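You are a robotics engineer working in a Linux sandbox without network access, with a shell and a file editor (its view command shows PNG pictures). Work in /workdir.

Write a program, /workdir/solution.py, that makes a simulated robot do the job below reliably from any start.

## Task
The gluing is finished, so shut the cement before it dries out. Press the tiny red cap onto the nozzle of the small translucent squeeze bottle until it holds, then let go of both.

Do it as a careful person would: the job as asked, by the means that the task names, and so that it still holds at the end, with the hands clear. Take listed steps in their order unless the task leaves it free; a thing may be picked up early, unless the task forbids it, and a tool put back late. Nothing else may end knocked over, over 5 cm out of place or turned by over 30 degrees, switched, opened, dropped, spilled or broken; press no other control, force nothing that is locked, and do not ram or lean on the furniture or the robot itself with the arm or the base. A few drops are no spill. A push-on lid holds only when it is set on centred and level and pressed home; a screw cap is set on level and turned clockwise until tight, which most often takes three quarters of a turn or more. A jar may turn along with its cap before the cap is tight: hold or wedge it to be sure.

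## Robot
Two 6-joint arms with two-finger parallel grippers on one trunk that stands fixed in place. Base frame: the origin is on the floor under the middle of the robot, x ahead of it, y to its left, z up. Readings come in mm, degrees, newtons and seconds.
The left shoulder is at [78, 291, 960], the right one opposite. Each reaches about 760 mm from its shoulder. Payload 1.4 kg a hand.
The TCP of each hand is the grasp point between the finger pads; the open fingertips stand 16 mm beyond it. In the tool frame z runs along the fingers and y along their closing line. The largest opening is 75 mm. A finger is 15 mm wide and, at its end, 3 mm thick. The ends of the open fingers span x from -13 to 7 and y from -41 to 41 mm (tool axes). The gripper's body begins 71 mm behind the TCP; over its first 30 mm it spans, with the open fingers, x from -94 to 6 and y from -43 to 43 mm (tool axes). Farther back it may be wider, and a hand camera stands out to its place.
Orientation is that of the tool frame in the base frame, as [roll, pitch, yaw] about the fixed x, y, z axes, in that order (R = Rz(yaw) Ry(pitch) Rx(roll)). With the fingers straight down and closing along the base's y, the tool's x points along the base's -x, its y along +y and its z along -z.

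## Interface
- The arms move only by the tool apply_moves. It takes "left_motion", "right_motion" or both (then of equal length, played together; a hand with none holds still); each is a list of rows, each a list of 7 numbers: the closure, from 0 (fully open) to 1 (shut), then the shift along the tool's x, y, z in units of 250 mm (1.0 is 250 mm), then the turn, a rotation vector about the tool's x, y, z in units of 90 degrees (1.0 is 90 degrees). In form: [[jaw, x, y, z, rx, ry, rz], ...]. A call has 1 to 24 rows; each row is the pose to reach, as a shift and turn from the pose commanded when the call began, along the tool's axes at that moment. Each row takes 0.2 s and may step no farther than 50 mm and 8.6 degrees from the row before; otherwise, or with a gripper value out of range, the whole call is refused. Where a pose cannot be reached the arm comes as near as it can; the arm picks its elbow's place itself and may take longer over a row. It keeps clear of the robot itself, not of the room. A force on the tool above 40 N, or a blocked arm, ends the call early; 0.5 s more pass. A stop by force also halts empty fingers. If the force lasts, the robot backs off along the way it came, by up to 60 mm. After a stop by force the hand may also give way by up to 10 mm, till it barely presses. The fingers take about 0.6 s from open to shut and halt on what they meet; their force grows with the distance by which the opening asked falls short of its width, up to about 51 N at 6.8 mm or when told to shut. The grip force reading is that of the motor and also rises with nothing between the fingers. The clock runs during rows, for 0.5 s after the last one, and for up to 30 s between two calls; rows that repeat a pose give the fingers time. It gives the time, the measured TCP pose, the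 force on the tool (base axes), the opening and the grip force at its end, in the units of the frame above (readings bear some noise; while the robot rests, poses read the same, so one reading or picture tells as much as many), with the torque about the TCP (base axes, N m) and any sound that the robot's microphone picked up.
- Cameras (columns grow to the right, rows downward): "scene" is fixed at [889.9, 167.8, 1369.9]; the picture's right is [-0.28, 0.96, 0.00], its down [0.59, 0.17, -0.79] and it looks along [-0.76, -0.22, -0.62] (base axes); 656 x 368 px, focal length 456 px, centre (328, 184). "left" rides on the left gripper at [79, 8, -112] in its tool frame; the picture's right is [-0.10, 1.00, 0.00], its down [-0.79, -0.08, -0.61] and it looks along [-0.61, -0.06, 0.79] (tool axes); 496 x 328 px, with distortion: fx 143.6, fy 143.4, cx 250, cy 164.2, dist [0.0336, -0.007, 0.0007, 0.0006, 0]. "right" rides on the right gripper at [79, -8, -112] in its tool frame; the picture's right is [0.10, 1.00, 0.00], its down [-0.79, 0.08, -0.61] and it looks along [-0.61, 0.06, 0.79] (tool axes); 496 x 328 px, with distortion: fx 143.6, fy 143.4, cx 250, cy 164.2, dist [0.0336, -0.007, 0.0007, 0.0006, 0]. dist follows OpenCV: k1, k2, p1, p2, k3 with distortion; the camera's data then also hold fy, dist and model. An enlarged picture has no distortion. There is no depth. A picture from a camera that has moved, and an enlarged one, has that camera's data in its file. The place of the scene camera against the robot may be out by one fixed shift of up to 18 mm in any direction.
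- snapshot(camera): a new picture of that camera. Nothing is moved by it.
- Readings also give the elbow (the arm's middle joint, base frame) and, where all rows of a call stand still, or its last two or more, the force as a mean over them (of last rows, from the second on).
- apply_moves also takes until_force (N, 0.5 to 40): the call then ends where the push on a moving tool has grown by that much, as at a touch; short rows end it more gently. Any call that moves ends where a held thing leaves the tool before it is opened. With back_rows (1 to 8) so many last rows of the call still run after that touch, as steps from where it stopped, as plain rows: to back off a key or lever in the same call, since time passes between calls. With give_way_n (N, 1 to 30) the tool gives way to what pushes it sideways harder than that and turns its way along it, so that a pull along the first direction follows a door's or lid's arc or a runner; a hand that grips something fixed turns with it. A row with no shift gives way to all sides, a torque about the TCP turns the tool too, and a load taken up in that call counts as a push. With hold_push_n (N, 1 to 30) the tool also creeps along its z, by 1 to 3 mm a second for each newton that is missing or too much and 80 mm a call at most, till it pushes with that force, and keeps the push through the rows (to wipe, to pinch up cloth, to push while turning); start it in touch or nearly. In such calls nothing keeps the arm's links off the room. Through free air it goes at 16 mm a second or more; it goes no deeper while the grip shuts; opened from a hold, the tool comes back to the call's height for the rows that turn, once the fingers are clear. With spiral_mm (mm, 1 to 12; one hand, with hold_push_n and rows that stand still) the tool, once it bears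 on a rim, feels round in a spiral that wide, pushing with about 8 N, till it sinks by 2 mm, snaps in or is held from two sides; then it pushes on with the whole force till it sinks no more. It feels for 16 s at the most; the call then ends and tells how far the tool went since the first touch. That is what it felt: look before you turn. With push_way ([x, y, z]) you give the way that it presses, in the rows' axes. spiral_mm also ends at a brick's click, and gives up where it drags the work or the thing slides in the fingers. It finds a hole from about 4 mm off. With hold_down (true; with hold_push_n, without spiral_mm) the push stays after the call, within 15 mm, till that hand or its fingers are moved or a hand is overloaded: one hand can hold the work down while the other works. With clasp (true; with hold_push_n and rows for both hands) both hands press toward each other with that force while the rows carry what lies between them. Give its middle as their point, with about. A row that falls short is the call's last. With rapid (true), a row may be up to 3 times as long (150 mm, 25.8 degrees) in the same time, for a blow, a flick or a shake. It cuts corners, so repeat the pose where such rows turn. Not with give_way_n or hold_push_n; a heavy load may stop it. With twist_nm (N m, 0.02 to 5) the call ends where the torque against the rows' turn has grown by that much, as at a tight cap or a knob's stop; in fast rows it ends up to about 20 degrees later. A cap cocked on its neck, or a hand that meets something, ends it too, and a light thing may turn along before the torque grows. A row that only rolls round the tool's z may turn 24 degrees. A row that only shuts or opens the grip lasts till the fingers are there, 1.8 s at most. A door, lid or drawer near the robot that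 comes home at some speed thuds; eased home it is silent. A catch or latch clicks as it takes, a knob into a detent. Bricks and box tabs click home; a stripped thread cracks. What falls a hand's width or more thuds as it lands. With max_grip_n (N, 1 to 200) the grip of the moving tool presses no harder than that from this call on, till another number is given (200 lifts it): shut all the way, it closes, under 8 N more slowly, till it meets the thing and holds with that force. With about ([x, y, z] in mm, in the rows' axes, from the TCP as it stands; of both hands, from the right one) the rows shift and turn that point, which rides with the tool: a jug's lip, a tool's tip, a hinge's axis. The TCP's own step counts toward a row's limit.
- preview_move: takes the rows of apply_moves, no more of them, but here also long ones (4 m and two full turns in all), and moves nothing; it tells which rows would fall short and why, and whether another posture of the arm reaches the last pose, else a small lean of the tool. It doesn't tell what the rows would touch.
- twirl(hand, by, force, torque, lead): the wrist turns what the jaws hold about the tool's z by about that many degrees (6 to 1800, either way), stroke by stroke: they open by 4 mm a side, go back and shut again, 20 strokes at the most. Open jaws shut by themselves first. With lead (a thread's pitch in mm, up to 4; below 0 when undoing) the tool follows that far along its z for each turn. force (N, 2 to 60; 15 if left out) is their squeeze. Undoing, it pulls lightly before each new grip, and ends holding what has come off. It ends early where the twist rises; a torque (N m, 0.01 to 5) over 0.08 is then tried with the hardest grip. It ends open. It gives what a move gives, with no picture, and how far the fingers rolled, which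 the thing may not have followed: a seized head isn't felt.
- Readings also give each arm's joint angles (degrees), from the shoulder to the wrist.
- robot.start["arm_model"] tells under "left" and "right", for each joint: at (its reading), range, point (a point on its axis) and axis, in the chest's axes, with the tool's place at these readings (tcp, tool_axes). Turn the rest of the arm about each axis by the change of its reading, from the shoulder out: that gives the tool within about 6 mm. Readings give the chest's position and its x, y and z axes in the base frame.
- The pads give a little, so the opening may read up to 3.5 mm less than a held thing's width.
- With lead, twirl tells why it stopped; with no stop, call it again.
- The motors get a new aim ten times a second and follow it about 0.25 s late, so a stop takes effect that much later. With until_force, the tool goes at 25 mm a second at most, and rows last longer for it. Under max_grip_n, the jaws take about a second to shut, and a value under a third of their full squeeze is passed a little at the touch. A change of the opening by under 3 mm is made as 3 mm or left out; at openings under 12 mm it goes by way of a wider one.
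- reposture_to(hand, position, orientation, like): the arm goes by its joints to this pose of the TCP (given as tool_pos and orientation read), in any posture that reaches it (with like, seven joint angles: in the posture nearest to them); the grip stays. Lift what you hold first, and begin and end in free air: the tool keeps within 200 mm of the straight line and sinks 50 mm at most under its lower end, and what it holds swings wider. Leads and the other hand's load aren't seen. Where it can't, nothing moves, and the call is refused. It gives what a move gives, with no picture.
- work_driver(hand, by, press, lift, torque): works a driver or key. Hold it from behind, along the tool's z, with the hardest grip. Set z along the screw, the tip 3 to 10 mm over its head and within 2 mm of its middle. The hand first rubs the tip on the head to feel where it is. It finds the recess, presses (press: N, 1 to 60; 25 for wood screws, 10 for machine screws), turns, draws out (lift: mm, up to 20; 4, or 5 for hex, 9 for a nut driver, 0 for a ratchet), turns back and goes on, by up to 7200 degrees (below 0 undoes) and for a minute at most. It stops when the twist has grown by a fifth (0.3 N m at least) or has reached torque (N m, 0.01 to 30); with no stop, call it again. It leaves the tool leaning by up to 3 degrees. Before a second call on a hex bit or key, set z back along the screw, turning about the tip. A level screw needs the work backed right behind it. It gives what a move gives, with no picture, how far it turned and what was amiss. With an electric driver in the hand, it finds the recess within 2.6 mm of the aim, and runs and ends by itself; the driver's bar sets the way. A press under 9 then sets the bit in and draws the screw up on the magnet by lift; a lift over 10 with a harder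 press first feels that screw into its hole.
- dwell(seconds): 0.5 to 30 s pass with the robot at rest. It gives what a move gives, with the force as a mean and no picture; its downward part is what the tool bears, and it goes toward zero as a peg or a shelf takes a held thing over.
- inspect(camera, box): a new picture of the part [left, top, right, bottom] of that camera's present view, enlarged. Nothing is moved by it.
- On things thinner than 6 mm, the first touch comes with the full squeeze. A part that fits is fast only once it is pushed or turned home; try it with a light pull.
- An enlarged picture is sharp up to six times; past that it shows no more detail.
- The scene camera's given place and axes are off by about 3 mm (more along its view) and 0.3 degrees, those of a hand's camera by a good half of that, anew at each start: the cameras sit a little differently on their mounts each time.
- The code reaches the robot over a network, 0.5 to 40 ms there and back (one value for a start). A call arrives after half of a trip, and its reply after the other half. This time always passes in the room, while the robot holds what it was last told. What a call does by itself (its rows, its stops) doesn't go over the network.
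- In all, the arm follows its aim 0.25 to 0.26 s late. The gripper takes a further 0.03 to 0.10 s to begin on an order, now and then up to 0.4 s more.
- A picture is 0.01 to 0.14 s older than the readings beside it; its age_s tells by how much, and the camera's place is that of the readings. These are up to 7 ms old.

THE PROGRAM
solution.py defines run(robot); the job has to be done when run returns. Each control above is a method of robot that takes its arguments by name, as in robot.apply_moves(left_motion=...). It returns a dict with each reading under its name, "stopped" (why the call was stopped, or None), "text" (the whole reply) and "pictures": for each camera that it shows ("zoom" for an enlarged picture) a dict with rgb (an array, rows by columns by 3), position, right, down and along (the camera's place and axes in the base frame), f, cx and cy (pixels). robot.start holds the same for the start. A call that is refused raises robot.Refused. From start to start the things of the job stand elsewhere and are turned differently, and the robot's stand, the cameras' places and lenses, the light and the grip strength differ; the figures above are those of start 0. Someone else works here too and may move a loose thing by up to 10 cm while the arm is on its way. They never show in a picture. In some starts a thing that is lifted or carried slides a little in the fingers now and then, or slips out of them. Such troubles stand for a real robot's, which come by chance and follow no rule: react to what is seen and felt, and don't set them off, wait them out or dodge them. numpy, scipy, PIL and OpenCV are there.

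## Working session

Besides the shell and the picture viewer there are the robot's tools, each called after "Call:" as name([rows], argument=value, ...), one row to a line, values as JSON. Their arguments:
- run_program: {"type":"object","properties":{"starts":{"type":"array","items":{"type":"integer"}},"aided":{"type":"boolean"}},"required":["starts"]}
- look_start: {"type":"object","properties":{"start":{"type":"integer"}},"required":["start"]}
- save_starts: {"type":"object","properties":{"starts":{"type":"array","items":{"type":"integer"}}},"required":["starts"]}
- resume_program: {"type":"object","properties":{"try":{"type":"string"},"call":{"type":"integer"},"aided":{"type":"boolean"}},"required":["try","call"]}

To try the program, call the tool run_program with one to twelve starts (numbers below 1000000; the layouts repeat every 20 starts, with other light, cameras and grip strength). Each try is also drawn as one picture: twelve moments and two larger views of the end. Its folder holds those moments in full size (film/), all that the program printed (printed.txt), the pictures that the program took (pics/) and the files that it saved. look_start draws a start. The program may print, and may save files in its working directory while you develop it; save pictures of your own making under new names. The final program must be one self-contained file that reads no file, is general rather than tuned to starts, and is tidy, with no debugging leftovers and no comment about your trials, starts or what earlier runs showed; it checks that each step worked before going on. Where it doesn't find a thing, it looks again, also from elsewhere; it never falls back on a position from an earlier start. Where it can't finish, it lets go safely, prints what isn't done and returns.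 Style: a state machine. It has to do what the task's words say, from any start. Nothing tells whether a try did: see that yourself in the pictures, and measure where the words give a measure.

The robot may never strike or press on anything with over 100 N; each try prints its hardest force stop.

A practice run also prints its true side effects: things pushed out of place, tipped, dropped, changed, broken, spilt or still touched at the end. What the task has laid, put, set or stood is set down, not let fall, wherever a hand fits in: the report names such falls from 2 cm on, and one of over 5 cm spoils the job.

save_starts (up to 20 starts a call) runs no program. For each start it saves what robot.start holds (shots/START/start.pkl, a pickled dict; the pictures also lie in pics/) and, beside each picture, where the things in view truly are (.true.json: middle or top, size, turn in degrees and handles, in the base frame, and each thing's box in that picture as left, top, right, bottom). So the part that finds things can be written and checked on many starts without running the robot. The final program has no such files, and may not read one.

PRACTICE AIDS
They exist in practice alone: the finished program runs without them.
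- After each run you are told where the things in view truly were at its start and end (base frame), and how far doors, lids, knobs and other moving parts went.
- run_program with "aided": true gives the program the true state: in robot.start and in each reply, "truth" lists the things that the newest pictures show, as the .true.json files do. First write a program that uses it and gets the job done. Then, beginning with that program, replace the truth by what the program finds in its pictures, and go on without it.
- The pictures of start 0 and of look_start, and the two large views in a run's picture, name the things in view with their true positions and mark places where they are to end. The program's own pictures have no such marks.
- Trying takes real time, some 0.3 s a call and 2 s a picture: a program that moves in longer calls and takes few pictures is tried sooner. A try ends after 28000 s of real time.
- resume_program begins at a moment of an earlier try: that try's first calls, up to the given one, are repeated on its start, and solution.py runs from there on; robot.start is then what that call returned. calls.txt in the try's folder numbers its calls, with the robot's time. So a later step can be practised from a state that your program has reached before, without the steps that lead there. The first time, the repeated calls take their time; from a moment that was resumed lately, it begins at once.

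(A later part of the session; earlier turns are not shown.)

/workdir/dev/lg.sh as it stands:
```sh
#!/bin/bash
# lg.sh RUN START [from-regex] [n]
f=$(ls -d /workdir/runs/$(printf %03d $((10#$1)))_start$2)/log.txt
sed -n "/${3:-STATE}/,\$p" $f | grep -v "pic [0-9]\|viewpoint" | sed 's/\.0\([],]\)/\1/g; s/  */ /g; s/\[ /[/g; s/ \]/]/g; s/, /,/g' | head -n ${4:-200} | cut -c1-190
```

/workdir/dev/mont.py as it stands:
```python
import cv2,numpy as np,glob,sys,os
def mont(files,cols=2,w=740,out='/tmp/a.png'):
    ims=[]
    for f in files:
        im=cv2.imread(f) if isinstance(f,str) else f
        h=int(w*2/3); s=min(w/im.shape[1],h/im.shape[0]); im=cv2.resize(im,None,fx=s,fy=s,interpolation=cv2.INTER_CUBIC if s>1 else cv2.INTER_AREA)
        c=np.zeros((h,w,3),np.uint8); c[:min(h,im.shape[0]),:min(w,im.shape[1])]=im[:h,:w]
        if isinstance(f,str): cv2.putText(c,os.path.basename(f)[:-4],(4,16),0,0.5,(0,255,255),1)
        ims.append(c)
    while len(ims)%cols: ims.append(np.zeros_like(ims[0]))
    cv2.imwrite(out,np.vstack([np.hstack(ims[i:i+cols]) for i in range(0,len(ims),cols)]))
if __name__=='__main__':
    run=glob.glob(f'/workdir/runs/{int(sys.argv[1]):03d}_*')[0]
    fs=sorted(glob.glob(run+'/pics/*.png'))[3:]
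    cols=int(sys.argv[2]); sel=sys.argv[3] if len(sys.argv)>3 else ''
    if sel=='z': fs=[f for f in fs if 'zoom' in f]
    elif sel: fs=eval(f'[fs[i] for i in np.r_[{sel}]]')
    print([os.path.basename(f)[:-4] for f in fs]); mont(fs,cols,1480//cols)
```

```bash
cd /workdir && dev/lg.sh 37 129 "STATE grasp" 150
```

```text
STATE grasp
 > left t=20.1 p=[602.9 -95.3 829.3] F=[-7.4 6.6 0.] gap=21.8 gf=0.0 squ[613,101,791]t0 red[608,-85,756]t0 
 cap left [603.11 -97.03 762.56] tilt[1.02 3.56] m=1.00
 > left t=23.6 p=[598.6 -95.4 801.3] F=[-1.4 1.8 -0.6] gap=21.8 gf=0.1 squ[613,101,791]t0 red[608,-85,756]t0 
 cap left [603.29 -94.13 762.83] tilt[-1.18 5.21] m=1.00
grasp [-4.62 6.18 -20.71] [-0.87 3.54 -6.88]
 > left t=26.8 p=[597.5 -87. 778.4] F=[-3.3 2.6 0.8] gap=21.8 gf=0.0 squ[613,101,791]t0 red[608,-85,756]t0 
 cap left [603.95 -92.06 762.77] tilt[-2.5 6.54] m=1.00
grasp [0.37 0.59 2.15] [-0.61 1.7 -4.61]
 > left t=29.3 p=[597.7 -85.7 780.7] F=[-7.3 4.7 1.] gap=21.8 gf=0.1 squ[613,101,791]t0 red[608,-85,756]t0 
 cap left [605.02 -91.15 762.45] tilt[-2.84 6.8] m=1.00
grasp [1.28 0.96 -0.48] [-0.12 1.63 -5.84]
 > left t=30.9 p=[597.6 -85.5 781.2] F=[-2.4 1.1 0.6] gap=6.1 gf=48.7 squ[613,101,791]t0 red[608,-85,757]t0 
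 > left t=32.2 p=[592.2 -81.6 787.1] F=[0.7 -0.7 -3.4] gap=6.1 gf=48.6 squ[613,101,791]t0 red[602,-81,761]t2 
hold [7.65 0.03 18.28] [-0.3 -0.85 -0.49] 1.2 [598.33 -87.19 769.1] tilt[0.2 5.25] m=0.61
STATE carry
pose tilt 0 lean 44.39
 > left t=35.0 p=[596.4 -83.7 878.4] F=[-0.1 -0.4 -1.8] gap=6.5 gf=23.8 squ[613,101,791]t0 red[606,-84,853]t2 
 > left t=39.0 p=[589.2 110.1 891.9] F=[5. -2.8 0.6] gap=6.5 gf=24.3 squ[613,101,791]t0 red[597,110,870]t8 
hold [8.01 0.22 18.28] [0.36 0.18 -0.] 2.65 [595.66 108.23 873.1] tilt[3.46 -1.31] m=0.51
 bottle left 0.84 [617.62 90.77 760.62] tilt[-1.52 3.96] m=0.92
 bore 0.49 [-0.13 -0.64]
pose tilt 0 lean 51.15
 > left t=42.0 p=[602.3 102.3 883.6] F=[-0.3 -0.5 -0.1] gap=6.5 gf=24.4 squ[613,101,791]t0 red[613,100,862]t3 
 bottle left 0.82 [615.75 91.12 761.6] tilt[-3.16 4.87] m=0.90
 bore 0.68 [-0.11 -0.24]
STATE watch
VIEW 23 85 38 45 42.52 104.2
 > right t=45.9 p=[503.1 -201.8 974.5] F=[-5.5 -2. -2.5] gap=0.0 gf=39.8 squ[613,101,791]t0 red[613,101,862]t3 
 > right t=49.7 p=[645.2 -24.4 883.5] F=[3.6 1.2 -1.6] gap=0.0 gf=39.5 squ[613,101,791]t0 red[613,101,862]t2 
 bottle right 0.73 [625.66 119.4 774.32] tilt[-4.4 -5.] m=0.95
 bore 0.33 [0.15 -0.61]
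STATE align
pose tilt 0 lean 52.29
 > left t=53.5 p=[602. 102.7 878.4] F=[-0.2 -0.6 0.2] gap=6.5 gf=24.6 squ[613,101,791]t0 red[613,101,857]t4 
 bottle left 0.83 [615.02 90.93 761.61] tilt[-3.12 4.9] m=0.87
 bore 0.5 [-0.13 -0.2]
 track 0.7 [615.49 90.71 761.82] tilt[-3.64 5.06] m=0.75
 bore 0.64 [-0.09 -0.31]
 track 0.79 [625.82 119.78 774.49] tilt[-5.19 -6.65] m=0.80
 bore 0.5 [0.02 -0.09]
hold [8.21 0.28 18.23] [0.2 0.06 -0.05] 1.84 [610.69 98.74 860.83] tilt[-2.78 3.98] m=0.55
 side 0.8 [617.86 108.72 873.73] tilt[-6.79 -6.49] m=0.85
 offset [0.72 -0.37 17.59] misfit [0.01 0.32 0.01 -0.32]
align [0.72 -0.37 17.59] [-1.89 0.52] 1.41 [-0.99 0.81 -4.15]
 > left t=57.0 p=[601.9 102.7 864.7] F=[-1. 0.2 1.3] gap=6.5 gf=24.2 squ[613,101,791]t0 red[613,101,843]t4 
 track 0.69 [615.74 91.12 761.42] tilt[-3.66 5.1] m=0.65
 bore 0.55 [-0.56 0.72]
 track 0.78 [625.89 120.15 774.61] tilt[-5.2 -6.66] m=0.76
 bore 0.31 [0.11 -0.03]
hold [8.81 0.17 18.04] [0.61 -0.11 -0.2] 5.19 [610.08 98.86 846.77] tilt[2.32 3.25] m=0.56
 side 0.59 [618.55 110.03 860.49] tilt[0.21 -8.01] m=0.52
 offset [0.61 0.08 3.32] misfit [0.03 0.74 0.02 -0.77]
align [0.61 0.08 3.32] [0.26 0.19] 6.27 [-0.96 0.94 -2.97]
pose tilt 0 lean 58.94
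 > left t=61.8 p=[599.9 102.4 864.5] F=[-1.3 -0.4 1.] gap=6.5 gf=23.5 squ[613,102,791]t0 red[613,100,844]t11 
 track 0.54 [616.47 91.8 761.85] tilt[-3.73 4.88] m=0.49
 bore 0.2 [0.66 0.04]
 track 0.77 [626.2 120.13 774.59] tilt[-5.23 -6.66] m=0.79
 bore 0.23 [0.01 -0.13]
hold [9.03 0.29 17.81] [0.22 0.12 -0.22] 2.75 [609.79 98.29 847.64] tilt[-1.8 3.48] m=0.56
 side 0.49 [618.58 107.1 861.41] tilt[-3.73 -8.31] m=0.47
 offset [0.78 -1.98 4.19] misfit [0.03 0.87 0.01 -0.92]
align [0.78 -1.98 4.19] [0.28 -1.81] 2.42 [-0.79 1.29 -2.76]
pose tilt 0 lean 61.6
 > left t=65.4 p=[596.9 104.8 862.] F=[-3. 0.8 0.] gap=6.1 gf=23.2 squ[613,102,791]t0 red[611,102,841]t13 
 track 0.6 [616.4 91.15 762.62] tilt[-3.66 5.02] m=0.42
 bore 0.09 [-1.66 0.65]
 track 0.75 [626.41 120.54 774.29] tilt[-5.25 -6.66] m=0.75
 bore 0.07 [0.04 -0.44]
hold [9.18 -0.01 17.78] [0.14 -0.3 -0.03] 2.51 [607.09 99.99 845.47] tilt[-1.88 6.89] m=0.51
 side 0.41 [617.01 108.64 858.3] tilt[-3.59 -4.77] m=0.35
 offset [-0.69 0.07 1.24] misfit [0.02 0.49 0. -0.53]
align [-0.69 0.07 1.24] [-0.65 0.05] 2.57 [1.41 0.8 -0.43]
pose tilt 0 lean 62.43
 > left t=68.4 p=[596.9 103.5 863.5] F=[0.9 -0.3 0.3] gap=6.1 gf=22.9 squ[613,102,791]t0 red[612,102,843]t14 
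 track 0.55 [616.35 90.78 762.22] tilt[-3.66 5.03] m=0.41
 bore 0.15 [1.16 0.56]
 track 0.75 [626.48 120.5 774.31] tilt[-5.26 -6.66] m=0.77
 bore 0.25 [0.01 -0.05]
hold [9.21 -0.04 17.82] [0.03 -0.03 0.04] 0.16 [607.65 99.26 847.11] tilt[-3.76 5.28] m=0.52
 side 0.48 [617.06 108.21 860.7] tilt[-5.93 -6.72] m=0.37
 offset [-0.83 -0.83 3.31] misfit [0.04 1.13 0.01 -1.21]
align [-0.83 -0.83 3.31] [-1.17 -0.71] 0.2 [0.49 1.3 -0.49]
 > left t=71.3 p=[598.7 103.2 865.7] F=[0.7 -0.7 0.6] gap=6.1 gf=23.0 squ[613,102,791]t0 red[613,101,845]t14 
 track 0.57 [617.04 90.69 761.97] tilt[-3.57 5.22] m=0.42
 bore 0.1 [-1.69 1.07]
 track 0.78 [626.65 120.73 774.24] tilt[-5.27 -6.67] m=0.75
 bore 0.42 [0.01 -0.05]
hold [9.23 0.02 17.81] [0.02 0.06 -0.01] 0.15 [609.53 99.05 849.33] tilt[-3.94 5.07] m=0.57
 side 0.49 [618.88 107.36 862.97] tilt[-6.24 -6.94] m=0.39
 offset [1.33 -1.09 5.86] misfit [0.02 0.71 0. -0.76]
align [1.33 -1.09 5.86] [0.53 -0.8] 0.41 [-0.27 1.92 -2.15]
STATE insert
 > left t=74.9 p=[597.3 104.3 855.9] F=[-3.1 -0.3 3.3] gap=6.1 gf=22.7 squ[613,102,792]t0 red[612,102,836]t13 
 track 0.37 [617.6 91.36 761.4] tilt[-3.57 5.22] m=0.31
 track 0.62 [626.51 121.4 774.04] tilt[-5.28 -6.67] m=0.62
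hold [9.22 0.02 17.79] [-0.01 0. -0.02] 0.27 [607.94 100.24 839.41] tilt[-3.47 4.64] m=0.53
 side 0.52 [617.54 108.87 853.71] tilt[-5.66 -7.05] m=0.37
 offset [-0.25 -0.2 -3.56] misfit [0.02 0.56 0. -0.61]
insert [-0.25 -0.2 -3.56]
STATE press
 > left t=80.3 p=[598. 104.4 853.7] F=[-2.6 0.3 1.5] gap=6.1 gf=23.1 squ[613,102,792]t0 red[612,102,834]t13 
press 7 [0.7 0.1 -2.2]
 > left t=85.7 p=[598. 103.6 853.9] F=[-1.4 0.3 1.9] gap=6.1 gf=23.3 squ[614,102,792]t1 red[613,102,834]t13 
press 10 [0.7 -0.7 -2.]
 > left t=91.0 p=[598.2 104.2 853.7] F=[-3.9 0.6 2.8] gap=6.1 gf=23.2 squ[614,102,792]t0 red[613,102,834]t13 
press 13 [0.9 -0.1 -2.2]
 > left t=96.3 p=[598.2 103.3 853.9] F=[-2.4 0.8 1.5] gap=6.1 gf=22.4 squ[614,102,792]t0 red[613,102,834]t13 
press 17 [0.9 -1. -2.]
 > left t=101.6 p=[595.6 104.5 849.] F=[-3. 0.8 2.] gap=6.1 gf=22.7 squ[616,101,791]t0 red[613,102,833]t39 
press 22 [-1.7 0.2 -6.9]
SETBACK the cap didn't snap on
STATE recover
STATE withdraw
 > left t=104.9 p=[599.7 103.6 872.8] F=[2.4 -1.5 -1.9] gap=6.1 gf=22.8 squ[617,101,791]t0 red[616,100,856]t42 
 bottle right 0.73 [629.69 117.79 774.27] tilt[-4.67 -5.8] m=0.93
 bore 0.43 [0.07 -0.06]
STATE align
pose tilt 0 lean 62.32
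 > left t=107.6 p=[600. 105.1 872.2] F=[-2.4 0.9 -0.9] gap=6.1 gf=23.0 squ[617,101,791]t0 red[617,101,856]t41 
 bottle left 0.77 [618.9 90.54 763.09] tilt[-4.93 5.74] m=0.82
 bore 0.09 [-0.32 -0.48]
 track 0.52 [618.85 90.49 763.12] tilt[-4.93 5.74] m=0.70
 bore 0.23 [-0.1 -0.5]
 track 0.71 [629.82 117.79 774.38] tilt[-4.74 -5.85] m=0.85
 bore 0.51 [0.08 -0.31]
hold [5.28 -1.59 15.09] [-3.94 -1.61 -2.7] 3.96 [609.61 99.6 860.55] tilt[-5.86 8.44] m=0.46
 side 0.22 [623.35 103.16 874.21] tilt[-5.87 -3.28] m=0.23
SETBACK the cap doesn't show from the side
STATE recover
STATE carry
 > right t=111.8 p=[504. -197.7 965.6] F=[1.8 1.6 -0.4] gap=0.0 gf=39.7 squ[617,101,791]t0 red[617,102,857]t41 
 > right t=115.5 p=[261.5 -299.1 998.7] F=[0.3 0.7 -0.5] gap=0.0 gf=39.9 squ[617,101,791]t0 red[617,102,857]t41 
pose tilt 0 lean 54.01
 > left t=116.9 p=[598.4 106.2 877.2] F=[1.2 -0.9 -2.] gap=6.1 gf=23.3 squ[617,101,791]t0 red[614,103,860]t39 
 > left t=119.2 p=[592.4 101.2 891.5] F=[-0.5 0.7 -2.7] gap=6.1 gf=23.1 squ[617,101,791]t0 red[608,102,874]t32 
hold [4.93 -1.6 15.35] [-0.35 -0.02 0.26] 3.9 [600.91 97.42 878.24] tilt[-2.62 1.66] m=0.38
SETBACK it is unclear how the cap sits in the fingers
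STATE recover
STATE put_down
landing [494.55 5.64 764.03] -34.28 tilt 7.48
 > left t=121.6 p=[464. 28.4 885.1] F=[3. -2.7 0.] gap=6.1 gf=22.9 squ[617,101,791]t0 red[479,28,866]t26 
 > left t=124.5 p=[492.7 8.2 790.7] F=[-3.4 2.2 1.8] gap=6.1 gf=22.4 squ[617,101,791]t0 red[509,8,772]t26 
 > left t=128.9 p=[502.8 0.8 774.4] F=[-3.4 2.3 8.1] gap=6.1 gf=22.1 squ[617,101,791]t0 red[520,0,758]t29 
still > left t=129.6 p=[503.6 0.5 776.3] F=[1.6 -1. -2.2] gap=6.1 gf=22.0 squ[617,101,791]t0 red[520,0,758]t29
 > left t=130.7 p=[504.8 1.4 776.8] F=[1. 0. 0.9] gap=40.0 gf=0.0 squ[617,101,791]t0 red[525,-3,756]t0 
STATE survey
 > left t=133.9 p=[502.5 3.8 879.6] F=[1.1 0.7 -2.3] gap=40.1 gf=0.0 squ[617,101,791]t0 red[525,-3,756]t0 
 > left t=137.8 p=[429.3 185.4 928.9] F=[3.3 -1.7 0.] gap=40.1 gf=0.1 squ[617,101,791]t0 red[525,-3,756]t0 
```

View /workdir/runs/037_start129/film.png

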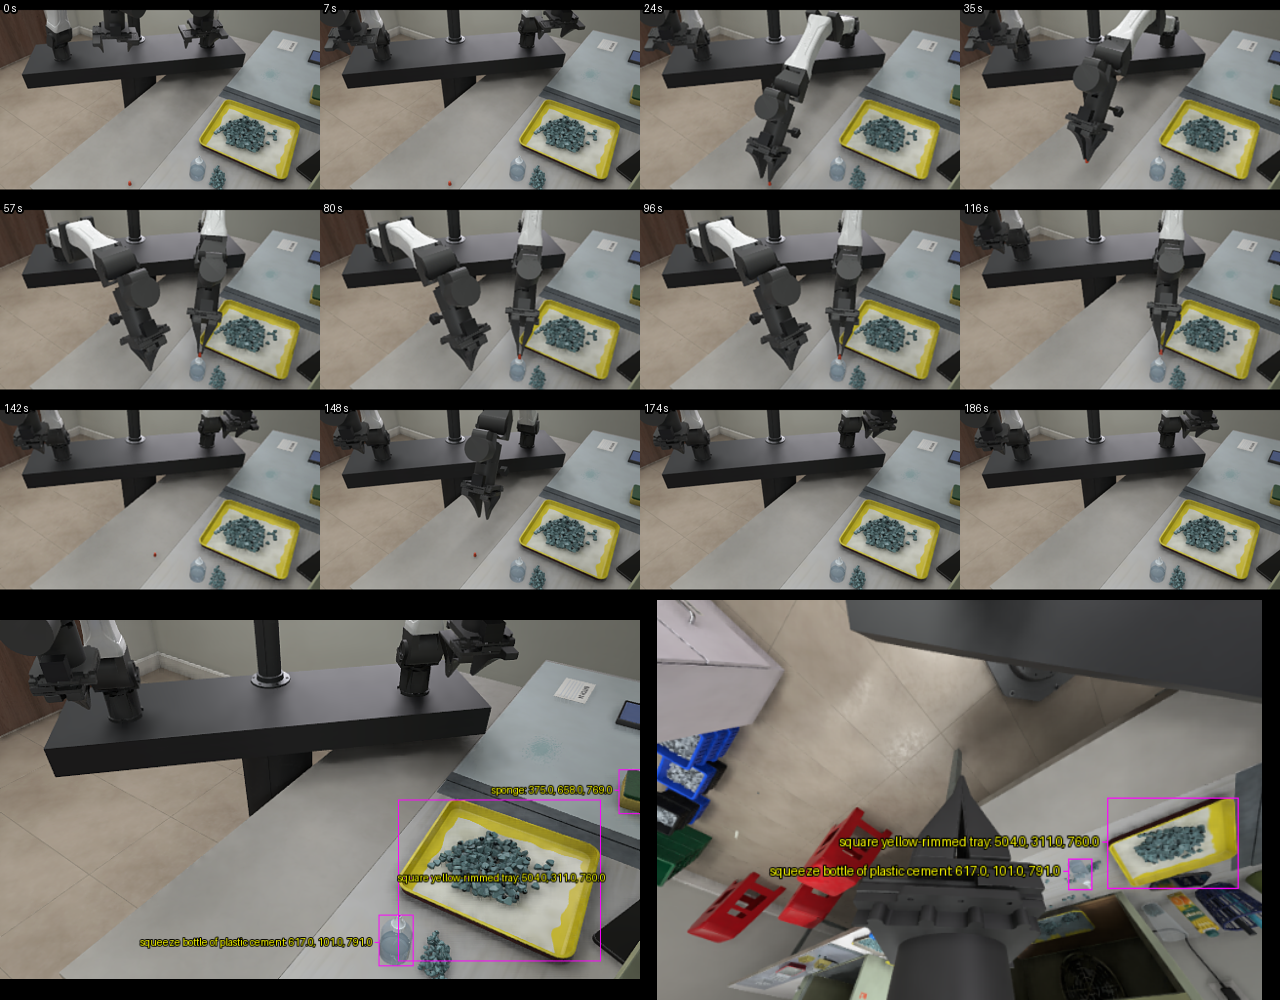

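```bash
cd /workdir && dev/lg.sh 37 129 "t=137.8" 150; echo ------; dev/lg.sh 37 128 "STATE grasp" 400 | grep -v "track\|bore\|side " | head -120
```

```text
 > left t=137.8 p=[429.3 185.4 928.9] F=[3.3 -1.7 0.] gap=40.1 gf=0.1 squ[617,101,791]t0 red[525,-3,756]t0 
 > left t=141.7 p=[261.6 300.4 998.5] F=[1.5 -1.2 0.1] gap=40.1 gf=0.0 squ[617,101,791]t0 
 cap scene [530.76 -0.1 760.84] tilt[-0.76 -0.2] m=1.00
survey [522.29 1.13 750.] tilt[0. 0.] m=1.00 [615.86 91.12 750.] tilt[0. 0.] m=0.90
STATE plan
plan [2.32 1. -32.87 34.]
STATE approach
 > left t=146.0 p=[377.2 95.9 911.7] F=[-3. 3.1 -0.1] gap=75.0 gf=0.0 squ[617,101,791]t0 red[525,-3,756]t0 
 > left t=148.3 p=[486.4 24.6 892.4] F=[-4.9 3.3 0.] gap=22.3 gf=0.1 squ[617,101,791]t0 red[525,-3,756]t0 
 cap left [524.82 -18.46 758.66] tilt[0.93 2.52] m=1.00
 bottle scene 0.85 [618.46 103.62 758.03] tilt[1.26 -0.7] m=0.89
 bore 0.68 [-0.05 -0.11]
STATE grasp
 > left t=151.4 p=[521.7 -14.8 821.8] F=[-3.3 2. 0.6] gap=22.3 gf=0.0 squ[617,101,791]t0 red[525,-3,756]t0 
 cap left [520.97 -14.48 758.51] tilt[0.37 3.46] m=1.00
 > left t=154.8 p=[518.7 -12.4 795.] F=[-1. 0.1 0.9] gap=22.3 gf=0.0 squ[617,101,791]t0 red[525,-3,756]t0 
 cap left [521.21 -10.31 759.08] tilt[-0.04 3.86] m=1.00
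grasp [-2.68 5.27 -16.92] [-0.1 0.77 -3.48]
 > left t=157.7 p=[519.4 -7.5 777.3] F=[-0.6 0.2 0.7] gap=22.3 gf=0.0 squ[617,101,791]t0 red[525,-3,756]t0 
 cap left [521.79 -9.26 758.93] tilt[0.02 3.91] m=1.00
grasp [-0.68 0.87 0.63] [-0.69 0.85 -2.69]
 > left t=160.0 p=[518.1 -7. 775.7] F=[-2.5 1.8 0.6] gap=7.5 gf=25.5 squ[617,101,791]t0 red[524,-3,757]t3 
 > left t=161.6 p=[514.8 -4.4 790.8] F=[-0.4 0. -2.] gap=7.5 gf=25.4 squ[617,101,791]t0 red[520,-1,771]t3 
hold [6.26 0.21 15.61] [-1.63 -0.57 -1.23] 3.21 [517.11 -6.69 774.3] tilt[-1.39 1.4] m=0.68
STATE carry
pose tilt 0 lean 30.92
 > left t=164.2 p=[516.5 -5.1 878.2] F=[0.8 -0.2 -2.2] gap=7.5 gf=22.6 squ[617,101,791]t0 red[522,-2,858]t3 
 > left t=166.2 p=[572. 47.8 902.8] F=[1.2 -0.6 0.8] gap=0.0 gf=38.8 squ[617,101,791]t0 red[677,-46,754]t96 ['heard: thud','stopped in row 6 (left hand): the held thing left the tool; the co
still > left t=167.0 p=[571.9 47.7 902.6] F=[-1.9 0.9 -0.7] gap=0.0 gf=38.9 squ[617,101,791]t0 red[677,-46,754]t96
SETBACK the left arm stopped short
STATE recover
 > left t=168.1 p=[571.9 47.5 902.7] F=[-1.1 0. 0.6] gap=21.9 gf=0.1 squ[617,101,791]t0 red[677,-46,754]t96 
STATE survey
 > left t=171.0 p=[449.8 205.9 966.2] F=[4.3 -1.2 1.3] gap=21.9 gf=0.0 squ[617,101,791]t0 red[677,-46,754]t96 
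 > left t=173.9 p=[262.6 299. 999.1] F=[2.1 0.6 1.5] gap=21.9 gf=0.1 squ[617,101,791]t0 
 bottle scene 0.86 [618.44 103.64 757.88] tilt[0.98 -0.62] m=0.88
 bore 0.75 [-0.08 0.17]
survey None [613.4 105.94 750.] tilt[0. 0.] m=0.88
 > right t=177.8 p=[424.5 -125.7 912.1] F=[-3.4 -2.2 -1.1] gap=0.0 gf=39.7 squ[617,101,791]t0 
survey None [613.4 105.94 750.] tilt[0. 0.] m=0.88
 > right t=180.3 p=[299. -68.9 908.3] F=[2.7 2.7 0.7] gap=0.0 gf=39.6 squ[617,101,791]t0 
 cap right [675.47 -20.18 774.07] tilt[84.78 -3.61] m=1.00
survey [675.47 -20.18 754.7] tilt[81.86 -3.59] m=1.00 [613.4 105.94 750.] tilt[0. 0.] m=0.88
STATE plan
STATE give_up
STATE retire
 > left t=181.7 p=[262.5 299.6 999.4] F=[1.8 -0.2 1.2] gap=40.0 gf=0.1 squ[617,101,791]t0 red[677,-46,754]t96 
 > right t=185.8 p=[261. -298.3 995.8] F=[-0.1 1.1 -2.1] gap=0.0 gf=39.5 squ[617,101,791]t0 
------
STATE grasp
 > right t=18.6 p=[648.1 -46.3 835.5] F=[-4.7 -3. 1.3] gap=22.6 gf=0.1 squ[639,30,791]t0 red[643,-49,756]t0 
 cap right [647.74 -44.23 767.54] tilt[-3.79 1.41] m=1.00
 > right t=22.0 p=[640. -46. 802.2] F=[-2.2 -0.7 -0.6] gap=22.6 gf=0.0 squ[639,30,791]t0 red[643,-49,756]t0 
 cap right [645.12 -45.5 768.76] tilt[-6.25 -0.04] m=1.00
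grasp [-3.54 0.09 -15.96] [-0.18 -0.63 -3.15]
 > right t=25.2 p=[638.7 -48. 788.7] F=[-2. 0.1 -0.9] gap=22.6 gf=0.1 squ[639,30,791]t0 red[643,-49,756]t0 
 cap right [644.69 -45.56 768.58] tilt[-8.32 -0.98] m=0.99
grasp [-2.25 0.92 -2.72] [-1.84 -0.61 -5.58]
 > right t=27.9 p=[637.4 -47.6 787.4] F=[-0.5 0.8 0.6] gap=22.6 gf=0.1 squ[639,30,791]t0 red[643,-49,756]t0 
 cap right [644.22 -45.32 768.34] tilt[-7.96 -1.26] m=0.98
grasp [-1.52 0.38 -1.64] [-1.94 -1.13 -5.7]
 > right t=30.5 p=[635.9 -47.8 783.8] F=[1.8 1. -0.1] gap=22.6 gf=0.1 squ[639,30,791]t0 red[643,-49,756]t0 
 cap right [643.81 -44.96 768.52] tilt[-7.66 -0.68] m=0.91
grasp [-0.26 0.26 2.14] [-1.2 -0.88 -2.78]
 > right t=33.1 p=[635.5 -48. 785.9] F=[1.4 0.3 -0.5] gap=22.6 gf=0.1 squ[639,30,791]t0 red[643,-49,756]t0 
 cap right [643.7 -43.73 768.76] tilt[-7.95 -0.96] m=0.91
grasp [0.57 1.59 0.28] [-1.15 -0.3 -4.19]
 > right t=34.8 p=[634.1 -48.1 784.7] F=[0.4 0.8 0.3] gap=6.6 gf=24.8 squ[639,30,791]t0 red[644,-50,757]t2 
 > right t=36.2 p=[630.3 -50.3 799.1] F=[2.3 0.6 -2.6] gap=6.6 gf=24.8 squ[639,30,791]t0 red[640,-52,770]t3 
hold [6.59 -0.42 16.63] [-1.35 -2.01 -1.09] 3.23 [638.8 -47.95 783.53] tilt[-5.38 2.66] m=0.53
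STATE carry
pose tilt 0 lean 47.0
 > right t=38.6 p=[632.7 -49.8 875.6] F=[0.9 1.2 -2.2] gap=6.6 gf=24.5 squ[639,30,791]t0 red[642,-51,846]t3 
 > right t=41.1 p=[622. 13.3 907.8] F=[-6.6 -4.3 -1.5] gap=6.6 gf=24.6 squ[639,30,791]t0 red[630,9,880]t4 
hold [6.83 -0.4 16.64] [0.25 0.02 0.01] 2.48 [628.83 17.11 891.6] tilt[1.06 0.8] m=0.46
 bottle right 0.72 [651.81 41.81 769.71] tilt[-5.06 -0.29] m=0.87
pose tilt 0 lean 55.91
 > right t=44.5 p=[629.5 31.7 884.] F=[3.4 0.6 -1.7] gap=6.6 gf=24.7 squ[639,30,791]t0 red[640,29,854]t3 
 bottle right 0.83 [649.93 39.76 772.64] tilt[-7.09 -1.07] m=0.86
STATE watch
VIEW 23 85 38 45 43.64 103.99
 > left t=47.8 p=[484.7 249.7 960.7] F=[-3.6 0.8 -1.4] gap=0.0 gf=40.1 squ[639,30,791]t0 red[640,29,854]t3 
 > left t=51.0 p=[664.4 157.9 899.2] F=[-1.3 0.6 1.5] gap=0.0 gf=40.1 squ[639,30,791]t0 red[640,29,854]t3 
 bottle left 0.69 [649.92 15.49 764.83] tilt[-2.96 3.56] m=0.90
VIEW 23 100 28 58 41.52 100.84
 > left t=54.2 p=[678.8 125.7 923.1] F=[5.4 -0.1 1.] gap=0.0 gf=40.1 squ[639,30,791]t0 red[640,29,855]t3 
 bottle left 0.75 [646.75 17.97 765.06] tilt[-2.43 3.26] m=0.91
STATE align
pose tilt 0 lean 56.72
 > right t=57.9 p=[628.8 34.8 885.3] F=[-0.4 0.4 0.] gap=6.6 gf=24.7 squ[639,30,791]t0 red[640,35,856]t5 
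 bottle right 0.85 [650.65 36.6 772.19] tilt[-7.07 -0.94] m=0.91
hold [6.67 -0.4 16.8] [-0.17 -0.01 0.16] 2.09 [638.2 39.53 870.6] tilt[-9.09 -3.53] m=0.57
 offset [0.84 5.29 16.67] misfit [-0.01 0.31 -0.01 -0.32]
align [0.84 5.29 16.67] [-0.82 4.3] 2.55 [-0.46 -1.84 -3.05]
pose tilt 0 lean 54.98
 > right t=60.9 p=[628.5 29.2 873.6] F=[-0.7 -0.2 -0.1] gap=6.6 gf=24.2 squ[639,30,791]t0 red[639,28,844]t4 
hold [6.95 -0.49 16.69] [0.28 -0.08 -0.1] 2.69 [637.45 33.15 858.38] tilt[-5.66 0.01] m=0.53
 offset [0.07 -1.72 4.98] misfit [-0.01 0.18 -0.01 -0.19]
align [0.07 -1.72 4.98] [-0.31 -1.95] 2.51 [-0.38 -0.76 -2.63]
pose tilt 0 lean 57.68
 > right t=64.8 p=[629.6 29.9 876.5] F=[-3.6 -2. 0.4] gap=6.6 gf=25.0 squ[639,30,791]t0 red[641,30,848]t6 
hold [6.3 -0.34 16.92] [-0.65 0.15 0.22] 5.77 [639.61 34.7 862.25] tilt[-13. -4.91] m=0.59
 offset [2.33 0.91 8.2] misfit [-0. 0.04 -0. -0.04]
align [2.33 0.91 8.2] [1.57 0.45] 6.34 [-1.74 -0.43 -6.15]
pose tilt 0 lean 51.97
 > right t=68.8 p=[628.5 29.8 874.] F=[-3.6 -1.3 -1.] gap=6.6 gf=24.3 squ[639,30,791]t0 red[637,29,845]t2 
hold [7.06 -0.42 16.67] [0.76 -0.08 -0.25] 6.75 [636.74 33.28 858.26] tilt[-2.37 1.91] m=0.52
 offset [-1.73 -1.48 5.75] misfit [-0.01 0.23 -0.01 -0.23]
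align [-1.73 -1.48 5.75] [-2.21 -1.78] 6.35 [-0.41 -0.65 -3.52]
pose tilt 0 lean 58.71
 > right t=73.9 p=[630.9 31.1 874.1] F=[0.6 0.8 0.8] gap=6.6 gf=24.4 squ[640,30,791]t0 red[643,31,845]t8 
hold [6.36 -0.32 16.89] [-0.7 0.1 0.22] 5.84 [641.09 36.01 860.04] tilt[-13.2 -4.96] m=0.62
 offset [3.91 1.97 5.53] misfit [-0.01 0.19 -0. -0.2]
align [3.91 1.97 5.53] [3.47 1.71] 6.49 [-2.42 -1.48 -5.76]
pose tilt 0 lean 52.9
 > right t=77.9 p=[628.7 31.4 873.4] F=[7.7 4.5 0.7] gap=6.6 gf=24.9 squ[640,30,791]t0 red[639,28,844]t2 
hold [7.09 -0.46 16.69] [0.73 -0.14 -0.2] 6.23 [637.15 35.01 857.76] tilt[-2.73 1.52] m=0.58
 offset [-0.08 -2.15 4.2] misfit [-0.01 0.32 -0.01 -0.33]
align [-0.08 -2.15 4.2] [-0.36 -2.32] 5.88 [-1.2 -1.95 -3.17]
pose tilt 0 lean 59.12
 > right t=82.8 p=[626.4 32.4 872.] F=[-3.9 -2.8 1.] gap=6.6 gf=24.6 squ[640,30,791]t0 red[639,32,843]t8 
hold [6.32 -0.32 16.95] [-0.76 0.14 0.27] 6.81 [636.65 37.41 857.95] tilt[-13.73 -5.4] m=0.59
 offset [-0.31 3.02 3.43] misfit [-0.01 0.3 -0.01 -0.32]
align [-0.31 3.02 3.43] [-0.48 2.91] 7.15 [0.05 -0.65 -3.46]
pose tilt 0 lean 52.33
 > right t=87.2 p=[629. 29.7 874.9] F=[-7.3 -3.8 0.1] gap=6.6 gf=24.5 squ[640,30,791]t0 red[638,29,846]t2 
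hold [7.02 -0.48 16.74] [0.7 -0.16 -0.22] 6.23 [637.4 33.21 859.19] tilt[-2.64 1.42] m=0.56
 offset [-1.25 -1.17 6.44] misfit [-0.01 0.25 -0.01 -0.26]
align [-1.25 -1.17 6.44] [-1.82 -1.51] 5.93 [-1.38 -0.23 -4.01]
pose tilt 0 lean 58.58
 > right t=92.2 p=[628.3 30.1 872.4] F=[1.7 0.9 0.7] gap=6.6 gf=24.6 squ[640,30,791]t0 red[640,30,843]t7 
hold [6.33 -0.32 16.96] [-0.7 0.16 0.22] 6.33 [638.43 35.04 858.23] tilt[-13.26 -5.22] m=0.62
 offset [1.18 0.45 3.45] misfit [-0.01 0.32 -0.01 -0.34]
align [1.18 0.45 3.45] [1.01 0.35] 6.63 [-0.21 -0.99 -4.05]
pose tilt 0 lean 52.27
 > right t=96.6 p=[628.6 30.6 876.9] F=[-5. -3. 1.1] gap=6.6 gf=24.6 squ[640,30,791]t0 red[638,29,848]t2 
hold [6.7 -0.39 16.9] [0.37 -0.07 -0.05] 3.23 [637.21 34.41 861.34] tilt[-5.4 -0.04] m=0.51
 offset [-1.58 -1.26 8.92] misfit [-0.01 0.15 -0.01 -0.16]
align [-1.58 -1.26 8.92] [-2.45 -1.78] 2.85 [-0.37 -0.69 -5.42]
pose tilt 0 lean 55.46
 > right t=100.7 p=[631.1 32. 871.3] F=[2.5 0.6 0.6] gap=6.6 gf=24.6 squ[640,30,791]t0 red[641,32,842]t4 
hold [7.31 -0.87 16.59] [0.61 -0.48 -0.32] 6.54 [640.11 35.67 855.98] tilt[-3.72 2.86] m=0.63
 offset [2.24 1.91 1.75] misfit [-0.02 0.42 -0.01 -0.44]
align [2.24 1.91 1.75] [2.3 1.93] 6.08 [-1.62 -1.09 -3.03]
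pose tilt 0 lean 61.64
 > right t=105.5 p=[628.6 28.9 874.8] F=[-0.9 0.4 0.7] gap=6.6 gf=24.8 squ[640,30,791]t0 red[641,31,845]t10 
hold [7.38 -0.38 16.61] [0.07 0.5 0.02] 2.46 [638.44 34.32 860.5] tilt[-6.54 -3.76] m=0.57
 offset [2.1 1.51 5.64] misfit [-0.03 0.85 -0.02 -0.9]
align [2.1 1.51 5.64] [1.65 1.26] 2.29 [-1.21 -0.63 -5.38]
pose tilt 0 lean 62.1
 > right t=108.5 p=[627. 28.6 874.9] F=[-1.6 -1.4 1.6] gap=6.6 gf=23.9 squ[640,30,791]t0 red[641,29,846]t11 
hold [7.37 -0.59 16.6] [-0.01 -0.22 -0.01] 0.76 [637.35 33.34 860.73] tilt[-8.19 -1.39] m=0.65
 offset [2.26 -0.85 6.25] misfit [-0.03 0.74 -0.01 -0.79]
align [2.26 -0.85 6.25] [1.74 -1.16] 0.63 [-1.31 -1.28 -5.23]
 > right t=111.4 p=[626.5 29.9 873.2] F=[1.9 0.9 0.3] gap=6.6 gf=24.4 squ[640,30,791]t0 red[640,30,844]t11 
hold [7.35 -0.55 16.64] [-0.02 0.04 0.03] 0.34 [636.92 34.65 859.06] tilt[-8.6 -1.54] m=0.66
 offset [1.43 0.33 4.3] misfit [-0.02 0.62 -0.01 -0.66]
align [1.43 0.33 4.3] [1.15 0.16] 0.96 [-2.44 -1.07 -4.22]
STATE insert
 > right t=115.0 p=[625.2 28.9 864.3] F=[-3.3 -2.4 2.1] gap=6.6 gf=24.1 squ[639,30,792]t1 red[639,30,836]t11 
hold [7.41 -0.39 16.56] [0.05 0.16 -0.08] 1.26 [635.35 33.73 850.06] tilt[-6.98 -1.51] m=0.54
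 offset [-0.11 -0.05 -3.95] misfit [-0.02 0.54 -0.01 -0.58]
insert [-0.11 -0.05 -3.95]
STATE press
 > right t=120.5 p=[627.2 29.9 864.] F=[-4.5 -3.4 1.4] gap=6.6 gf=23.7 squ[641,31,792]t1 red[641,31,836]t11 
press 7 [2. 1. -0.3]
 > right t=125.9 p=[625.9 30.7 861.7] F=[-5.7 -3.4 2.4] gap=6.6 gf=24.4 squ[641,31,791]t0 red[640,30,834]t10 
press 10 [0.7 1.8 -2.6]
 > right t=131.2 p=[626. 30.2 862.2] F=[-2.1 -1.3 0.7] gap=6.6 gf=24.1 squ[641,31,791]t0 red[640,30,833]t10 
```

```bash
cd /workdir && cat dev/g5.py; cat dev/pic.py; grep -n "pic \|^hold\|   side\|^STATE\|   cap" runs/037_start129/log.txt | sed -n 1,90p | cut -c1-110
```

```text
exec(open('dev/ds.py').read()); sys.path.insert(0,'dev'); from mont import mont
num=lambda s:np.array(s.split(),float)
def body(l,P):
    b=re.findall(r'\[(.*?)\]',l)[-2:]; t=np.sin(np.radians(num(b[1]))); return Body(P,num(b[0]),np.r_[t,np.sqrt(1-t@t)],float(l.split('m=')[1]))
def fits(d):
    out={};L=open(d+'/log.txt').read().split('\n'); q=[]
    for l in L:
        if l.startswith('    pic'): q=(q+[int(l.split()[1])])[-2:]; n=0
        if l.startswith('   track'): out.setdefault(q[n],[]).append(body(l,BOTTLE)); n+=1
        if l.startswith('   bottle'): out.setdefault(q[-1],[]).append(body(l,BOTTLE))
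        if l.startswith(('   side','   cap')): out.setdefault(q[-1],[]).append(body(l,CAP))
        if l.startswith('hold'): out.setdefault(q[0] if n else q[-1],[]).append(body(l,CAP))
    return out
if __name__=='__main__':
  ims=[]
  for a in sys.argv[2:]:
    run,k=a.split(':',1); r,s=run.split('_'); d=f'runs/{int(r):03d}_start{s}'; get=views(d); F=fits(d)
    for j in eval(f'np.r_[{k}]'):
        im=draw(get(j),F.get(j,[]),s=2); cv2.putText(im,f'{run}:{j} {[b.match for b in F.get(j,[])]}',(4,34),0,1.2,(0,255,255),2); ims.append(im)
  c=int(sys.argv[1]); mont(ims,c,1480//c)
# pic.py COLS RUN_START:idx,idx ... (indices as in log.txt; negative from the end)
import sys,glob,cv2,numpy as np
from mont import mont
ims=[]
for a in sys.argv[2:]:
    r,idx=a.split(':',1); n,s=r.split('_'); fs=sorted(glob.glob(f'/workdir/runs/{int(n):03d}_start{s}/pics/*.png'))[3:]
    for i in eval(f'np.r_[{idx}]'):
        im=cv2.imread(fs[i]); cv2.putText(im,f'{r}:{i%len(fs)}',(4,24),0,0.8,(0,255,255),2); ims.append(im)
c=int(sys.argv[1]); mont(ims,c,1480//c)
1:STATE survey
4:    pic 0
5:    pic 1
8:    pic 2
9:    pic 3
10:   cap scene [613.94 -81.65 761.86] tilt[-0.42 -0.48] m=1.00
12:STATE plan
14:STATE approach
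16:    pic 4
19:    pic 5
20:   cap left [ 606.29 -100.26  763.56] tilt[1.33 2.7 ] m=1.00
21:    pic 6
22:    pic 7
25:STATE grasp
27:    pic 8
28:   cap left [603.11 -97.03 762.56] tilt[1.02 3.56] m=1.00
30:    pic 9
31:   cap left [603.29 -94.13 762.83] tilt[-1.18  5.21] m=1.00
34:    pic 10
35:   cap left [603.95 -92.06 762.77] tilt[-2.5   6.54] m=1.00
38:    pic 11
39:   cap left [605.02 -91.15 762.45] tilt[-2.84  6.8 ] m=1.00
43:    pic 12
44:hold [ 7.65  0.03 18.28] [-0.3  -0.85 -0.49] 1.2 [598.33 -87.19 769.1 ] tilt[0.2  5.25] m=0.61
45:STATE carry
49:    pic 13
50:hold [ 8.01  0.22 18.28] [ 0.36  0.18 -0.  ] 2.65 [595.66 108.23 873.1 ] tilt[ 3.46 -1.31] m=0.51
51:    pic 14
56:    pic 15
59:STATE watch
64:    pic 16
67:STATE align
70:    pic 17
73:    pic 18
74:    pic 19
79:hold [ 8.21  0.28 18.23] [ 0.2   0.06 -0.05] 1.84 [610.69  98.74 860.83] tilt[-2.78  3.98] m=0.55
80:   side 0.8 [617.86 108.72 873.73] tilt[-6.79 -6.49] m=0.85
84:    pic 20
85:    pic 21
90:hold [ 8.81  0.17 18.04] [ 0.61 -0.11 -0.2 ] 5.19 [610.08  98.86 846.77] tilt[2.32 3.25] m=0.56
91:   side 0.59 [618.55 110.03 860.49] tilt[ 0.21 -8.01] m=0.52
96:    pic 22
97:    pic 23
102:hold [ 9.03  0.29 17.81] [ 0.22  0.12 -0.22] 2.75 [609.79  98.29 847.64] tilt[-1.8   3.48] m=0.56
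103:   side 0.49 [618.58 107.1  861.41] tilt[-3.73 -8.31] m=0.47
108:    pic 24
109:    pic 25
114:hold [ 9.18 -0.01 17.78] [ 0.14 -0.3  -0.03] 2.51 [607.09  99.99 845.47] tilt[-1.88  6.89] m=0.51
115:   side 0.41 [617.01 108.64 858.3 ] tilt[-3.59 -4.77] m=0.35
120:    pic 26
121:    pic 27
126:hold [ 9.21 -0.04 17.82] [ 0.03 -0.03  0.04] 0.16 [607.65  99.26 847.11] tilt[-3.76  5.28] m=0.52
127:   side 0.48 [617.06 108.21 860.7 ] tilt[-5.93 -6.72] m=0.37
131:    pic 28
132:    pic 29
137:hold [ 9.23  0.02 17.81] [ 0.02  0.06 -0.01] 0.15 [609.53  99.05 849.33] tilt[-3.94  5.07] m=0.57
138:   side 0.49 [618.88 107.36 862.97] tilt[-6.24 -6.94] m=0.39
141:STATE insert
143:    pic 30
144:    pic 31
147:hold [ 9.22  0.02 17.79] [-0.01  0.   -0.02] 0.27 [607.94 100.24 839.41] tilt[-3.47  4.64] m=0.53
148:   side 0.52 [617.54 108.87 853.71] tilt[-5.66 -7.05] m=0.37
151:STATE press
163:STATE recover
164:STATE withdraw
166:    pic 32
169:STATE align
172:    pic 33
175:    pic 34
176:    pic 35
181:hold [ 5.28 -1.59 15.09] [-3.94 -1.61 -2.7 ] 3.96 [609.61  99.6  860.55] tilt[-5.86  8.44] m=0.46
182:   side 0.22 [623.35 103.16 874.21] tilt[-5.87 -3.28] m=0.23
184:STATE recover
185:STATE carry
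191:    pic 36
192:hold [ 4.93 -1.6  15.35] [-0.35 -0.02  0.26] 3.9 [600.91  97.42 878.24] tilt[-2.62  1.66] m=0.38
194:STATE recover
195:STATE put_down
202:STATE survey
206:    pic 37
207:    pic 38
208:   cap scene [530.76  -0.1  760.84] tilt[-0.76 -0.2 ] m=1.00
210:STATE plan
212:STATE approach
215:    pic 39
216:   cap left [524.82 -18.46 758.66] tilt[0.93 2.52] m=1.00
217:    pic 40
218:    pic 41
221:STATE grasp
223:    pic 42
```

```bash
cd /workdir && dev/lg.sh 37 128 "STATE press" 60 | grep -v "track\|bore\|side "; for r in 030 033 034; do for f in runs/${r}_*/log.txt; do echo -n "$(grep -A1 '^STATE press' $f | tail -1 | grep -o 'red.*' | cut -c1-60| grep -o 't[0-9]* ' | head -1)/$(grep -B4 '^STATE press' $f >/dev/null; grep -A1 '^STATE insert' $f | tail -1 | grep -o 'red[^ ]* [^ ]* [^ ]*' | grep -o 't[0-9]*$') "; done; echo; done
```

```text
STATE press
 > right t=120.5 p=[627.2 29.9 864.] F=[-4.5 -3.4 1.4] gap=6.6 gf=23.7 squ[641,31,792]t1 red[641,31,836]t11 
press 7 [2. 1. -0.3]
 > right t=125.9 p=[625.9 30.7 861.7] F=[-5.7 -3.4 2.4] gap=6.6 gf=24.4 squ[641,31,791]t0 red[640,30,834]t10 
press 10 [0.7 1.8 -2.6]
 > right t=131.2 p=[626. 30.2 862.2] F=[-2.1 -1.3 0.7] gap=6.6 gf=24.1 squ[641,31,791]t0 red[640,30,833]t10 
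press 13 [0.8 1.3 -2.1]
 > right t=136.5 p=[626.4 30.3 861.7] F=[-6.1 -3.3 0.7] gap=6.6 gf=24.3 squ[641,31,792]t0 red[640,30,834]t10 
press 17 [1.2 1.4 -2.6]
 > right t=139.8 p=[585.2 9.2 784.2] F=[-0.8 0. 1.3] gap=0.0 gf=40.2 squ[640,30,791]t0 red[640,30,834]t0 ['stopped in row 14 (right hand): the held thing left the tool; the commanded pose is
still > right t=140.5 p=[584. 7.7 783.4] F=[-0.5 -1.7 -0.4] gap=0.0 gf=40.6 squ[640,30,791]t0 red[640,30,834]t0
SETBACK the right arm stopped short
STATE recover
STATE release
 > right t=141.8 p=[584. 7.8 783.4] F=[0.8 0.8 0.2] gap=40.0 gf=0.1 squ[640,30,791]t0 red[640,30,834]t0 
 > right t=143.6 p=[620.2 25.3 852.7] F=[1.2 0.4 -1.5] gap=40.0 gf=0.0 squ[640,30,791]t0 red[640,30,834]t0 
 > right t=144.9 p=[622.1 27.1 869.] F=[-0.1 -0.3 -2.2] gap=40.0 gf=0.1 squ[640,30,791]t0 red[640,30,834]t0 
STATE verify
 bottle left 0.73 [646.07 17.82 765.99] tilt[-2.5 4.54] m=0.81
 cap left [642.07 26.52 843.69] tilt[-1.85 3.37] m=0.99
verify 0.69
SETBACK the cap sits loose on the nozzle
STATE recover
 > right t=146.1 p=[622.2 27.1 869.2] F=[-0.6 0.5 -2.4] gap=40.0 gf=0.0 squ[640,30,791]t0 red[640,30,834]t0 
STATE survey
 > right t=147.2 p=[621.7 26.8 875.9] F=[-0.9 0. -3.2] gap=40.0 gf=0.0 squ[640,30,791]t0 red[640,30,834]t0 
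 > right t=151.1 p=[500.8 -179. 933.7] F=[4. 1. 0.] gap=40.0 gf=0.1 squ[640,30,791]t0 red[640,30,834]t0 
 > right t=155.1 p=[261.9 -299.3 997.8] F=[2.5 0.4 0.9] gap=40.0 gf=0.0 squ[640,30,791]t0 red[640,30,834]t0 
 > left t=158.4 p=[501.7 226.1 960.1] F=[4.4 -0.9 -0.3] gap=0.0 gf=40.4 squ[640,30,791]t0 red[640,30,834]t0 
 > left t=161.7 p=[262.1 295.5 999.5] F=[3.1 -1.3 1.3] gap=0.0 gf=40.1 squ[640,30,791]t0 
 bottle scene 0.82 [637.47 29.32 754.44] tilt[-0.08 0.26] m=0.88
survey [650.06 39.87 827.8] tilt[0. 0.] m=0.00 [636.97 27.19 750.] tilt[0. 0.] m=0.88
STATE plan
plan [15.01 0. 29.93 49.]
STATE approach
 > right t=166.6 p=[477.9 -63. 914.9] F=[-1.7 -1.4 -0.6] gap=75.0 gf=0.2 squ[640,30,791]t0 red[640,30,834]t0 
 > right t=169.6 p=[631.8 26.7 897.5] F=[-8.1 -5.2 -0.6] gap=22.2 gf=0.0 squ[640,30,791]t0 red[640,30,834]t0 
 cap right [643.79 39.66 846.66] tilt[-3.45 0.72] m=1.00
 bottle scene 0.78 [637.18 28.01 751.1] tilt[-0.36 -0.59] m=0.82
STATE grasp
 > right t=172.9 p=[634.7 31.6 895.9] F=[-9.4 -6.5 -3.2] gap=22.2 gf=0.0 squ[640,30,791]t0 red[640,30,834]t0 
 cap right [658.31 49.35 867.34] tilt[-6. -1.] m=1.00
SETBACK a pose is out of the right arm's reach
STATE recover
 > right t=173.9 p=[630.9 29.6 881.2] F=[-12.1 -7.7 -4.5] gap=22.2 gf=0.0 squ[640,30,791]t0 red[640,30,834]t0 
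STATE survey
 > right t=177.8 p=[515. -176.7 972.1] F=[5.9 2.2 1.6] gap=22.2 gf=0.0 squ[640,30,791]t0 red[640,30,834]t0 
 > right t=181.8 p=[263.4 -298.7 998.4] F=[4.1 0.3 1.9] gap=22.2 gf=0.0 squ[640,30,791]t0 
 bottle scene 0.81 [637.44 29.28 754.38] tilt[-0.02 0.33] m=0.88
survey [643.42 39.74 846.65] tilt[0. 0.] m=0.00 [636.95 27.18 750.] tilt[0. 0.] m=0.88
STATE plan
plan [4.66 1. -24.04 46.]
STATE approach
 > left t=186.5 p=[487.5 111.8 912.4] F=[-4.1 2.2 -1.] gap=75.0 gf=0.0 squ[640,30,791]t0 red[640,30,834]t0 
fingers [-1.61 -0.17 1.74]
 > left t=189.5 p=[630.2 47.3 893.1] F=[-0.1 0.8 0.7] gap=21.7 gf=0.1 squ[640,30,791]t0 red[640,30,834]t0 
t2 /t2 t2 /t2 t1 /t1 t0 /t0 t1 /t1 t2 /t1 t2 /t2 t1 /t1 t1 /t1 t1 /t1 t1 /t1 t3 /t4 
t1 /t1 t5 /t5 t1 /t1 t1 /t1 t1 /t1 t2 /t2 t1 /t1 t1 /t1 t5 /t5 t1 /t1 t2 /t2 t0 /t0 
t3 /t3 t1 /t0 t1 /t1 t1 /t1 t2 /t2 t1 /t1 t1 /t1 t0 /t0 t3 /t3 t0 /t1 t2 /t2 t0 /t0 
```

```bash
cd /workdir && python3 dev/g5.py 3 37_129:11,12,18,19,20,21,28,29,31
```

```text
(no output)
```

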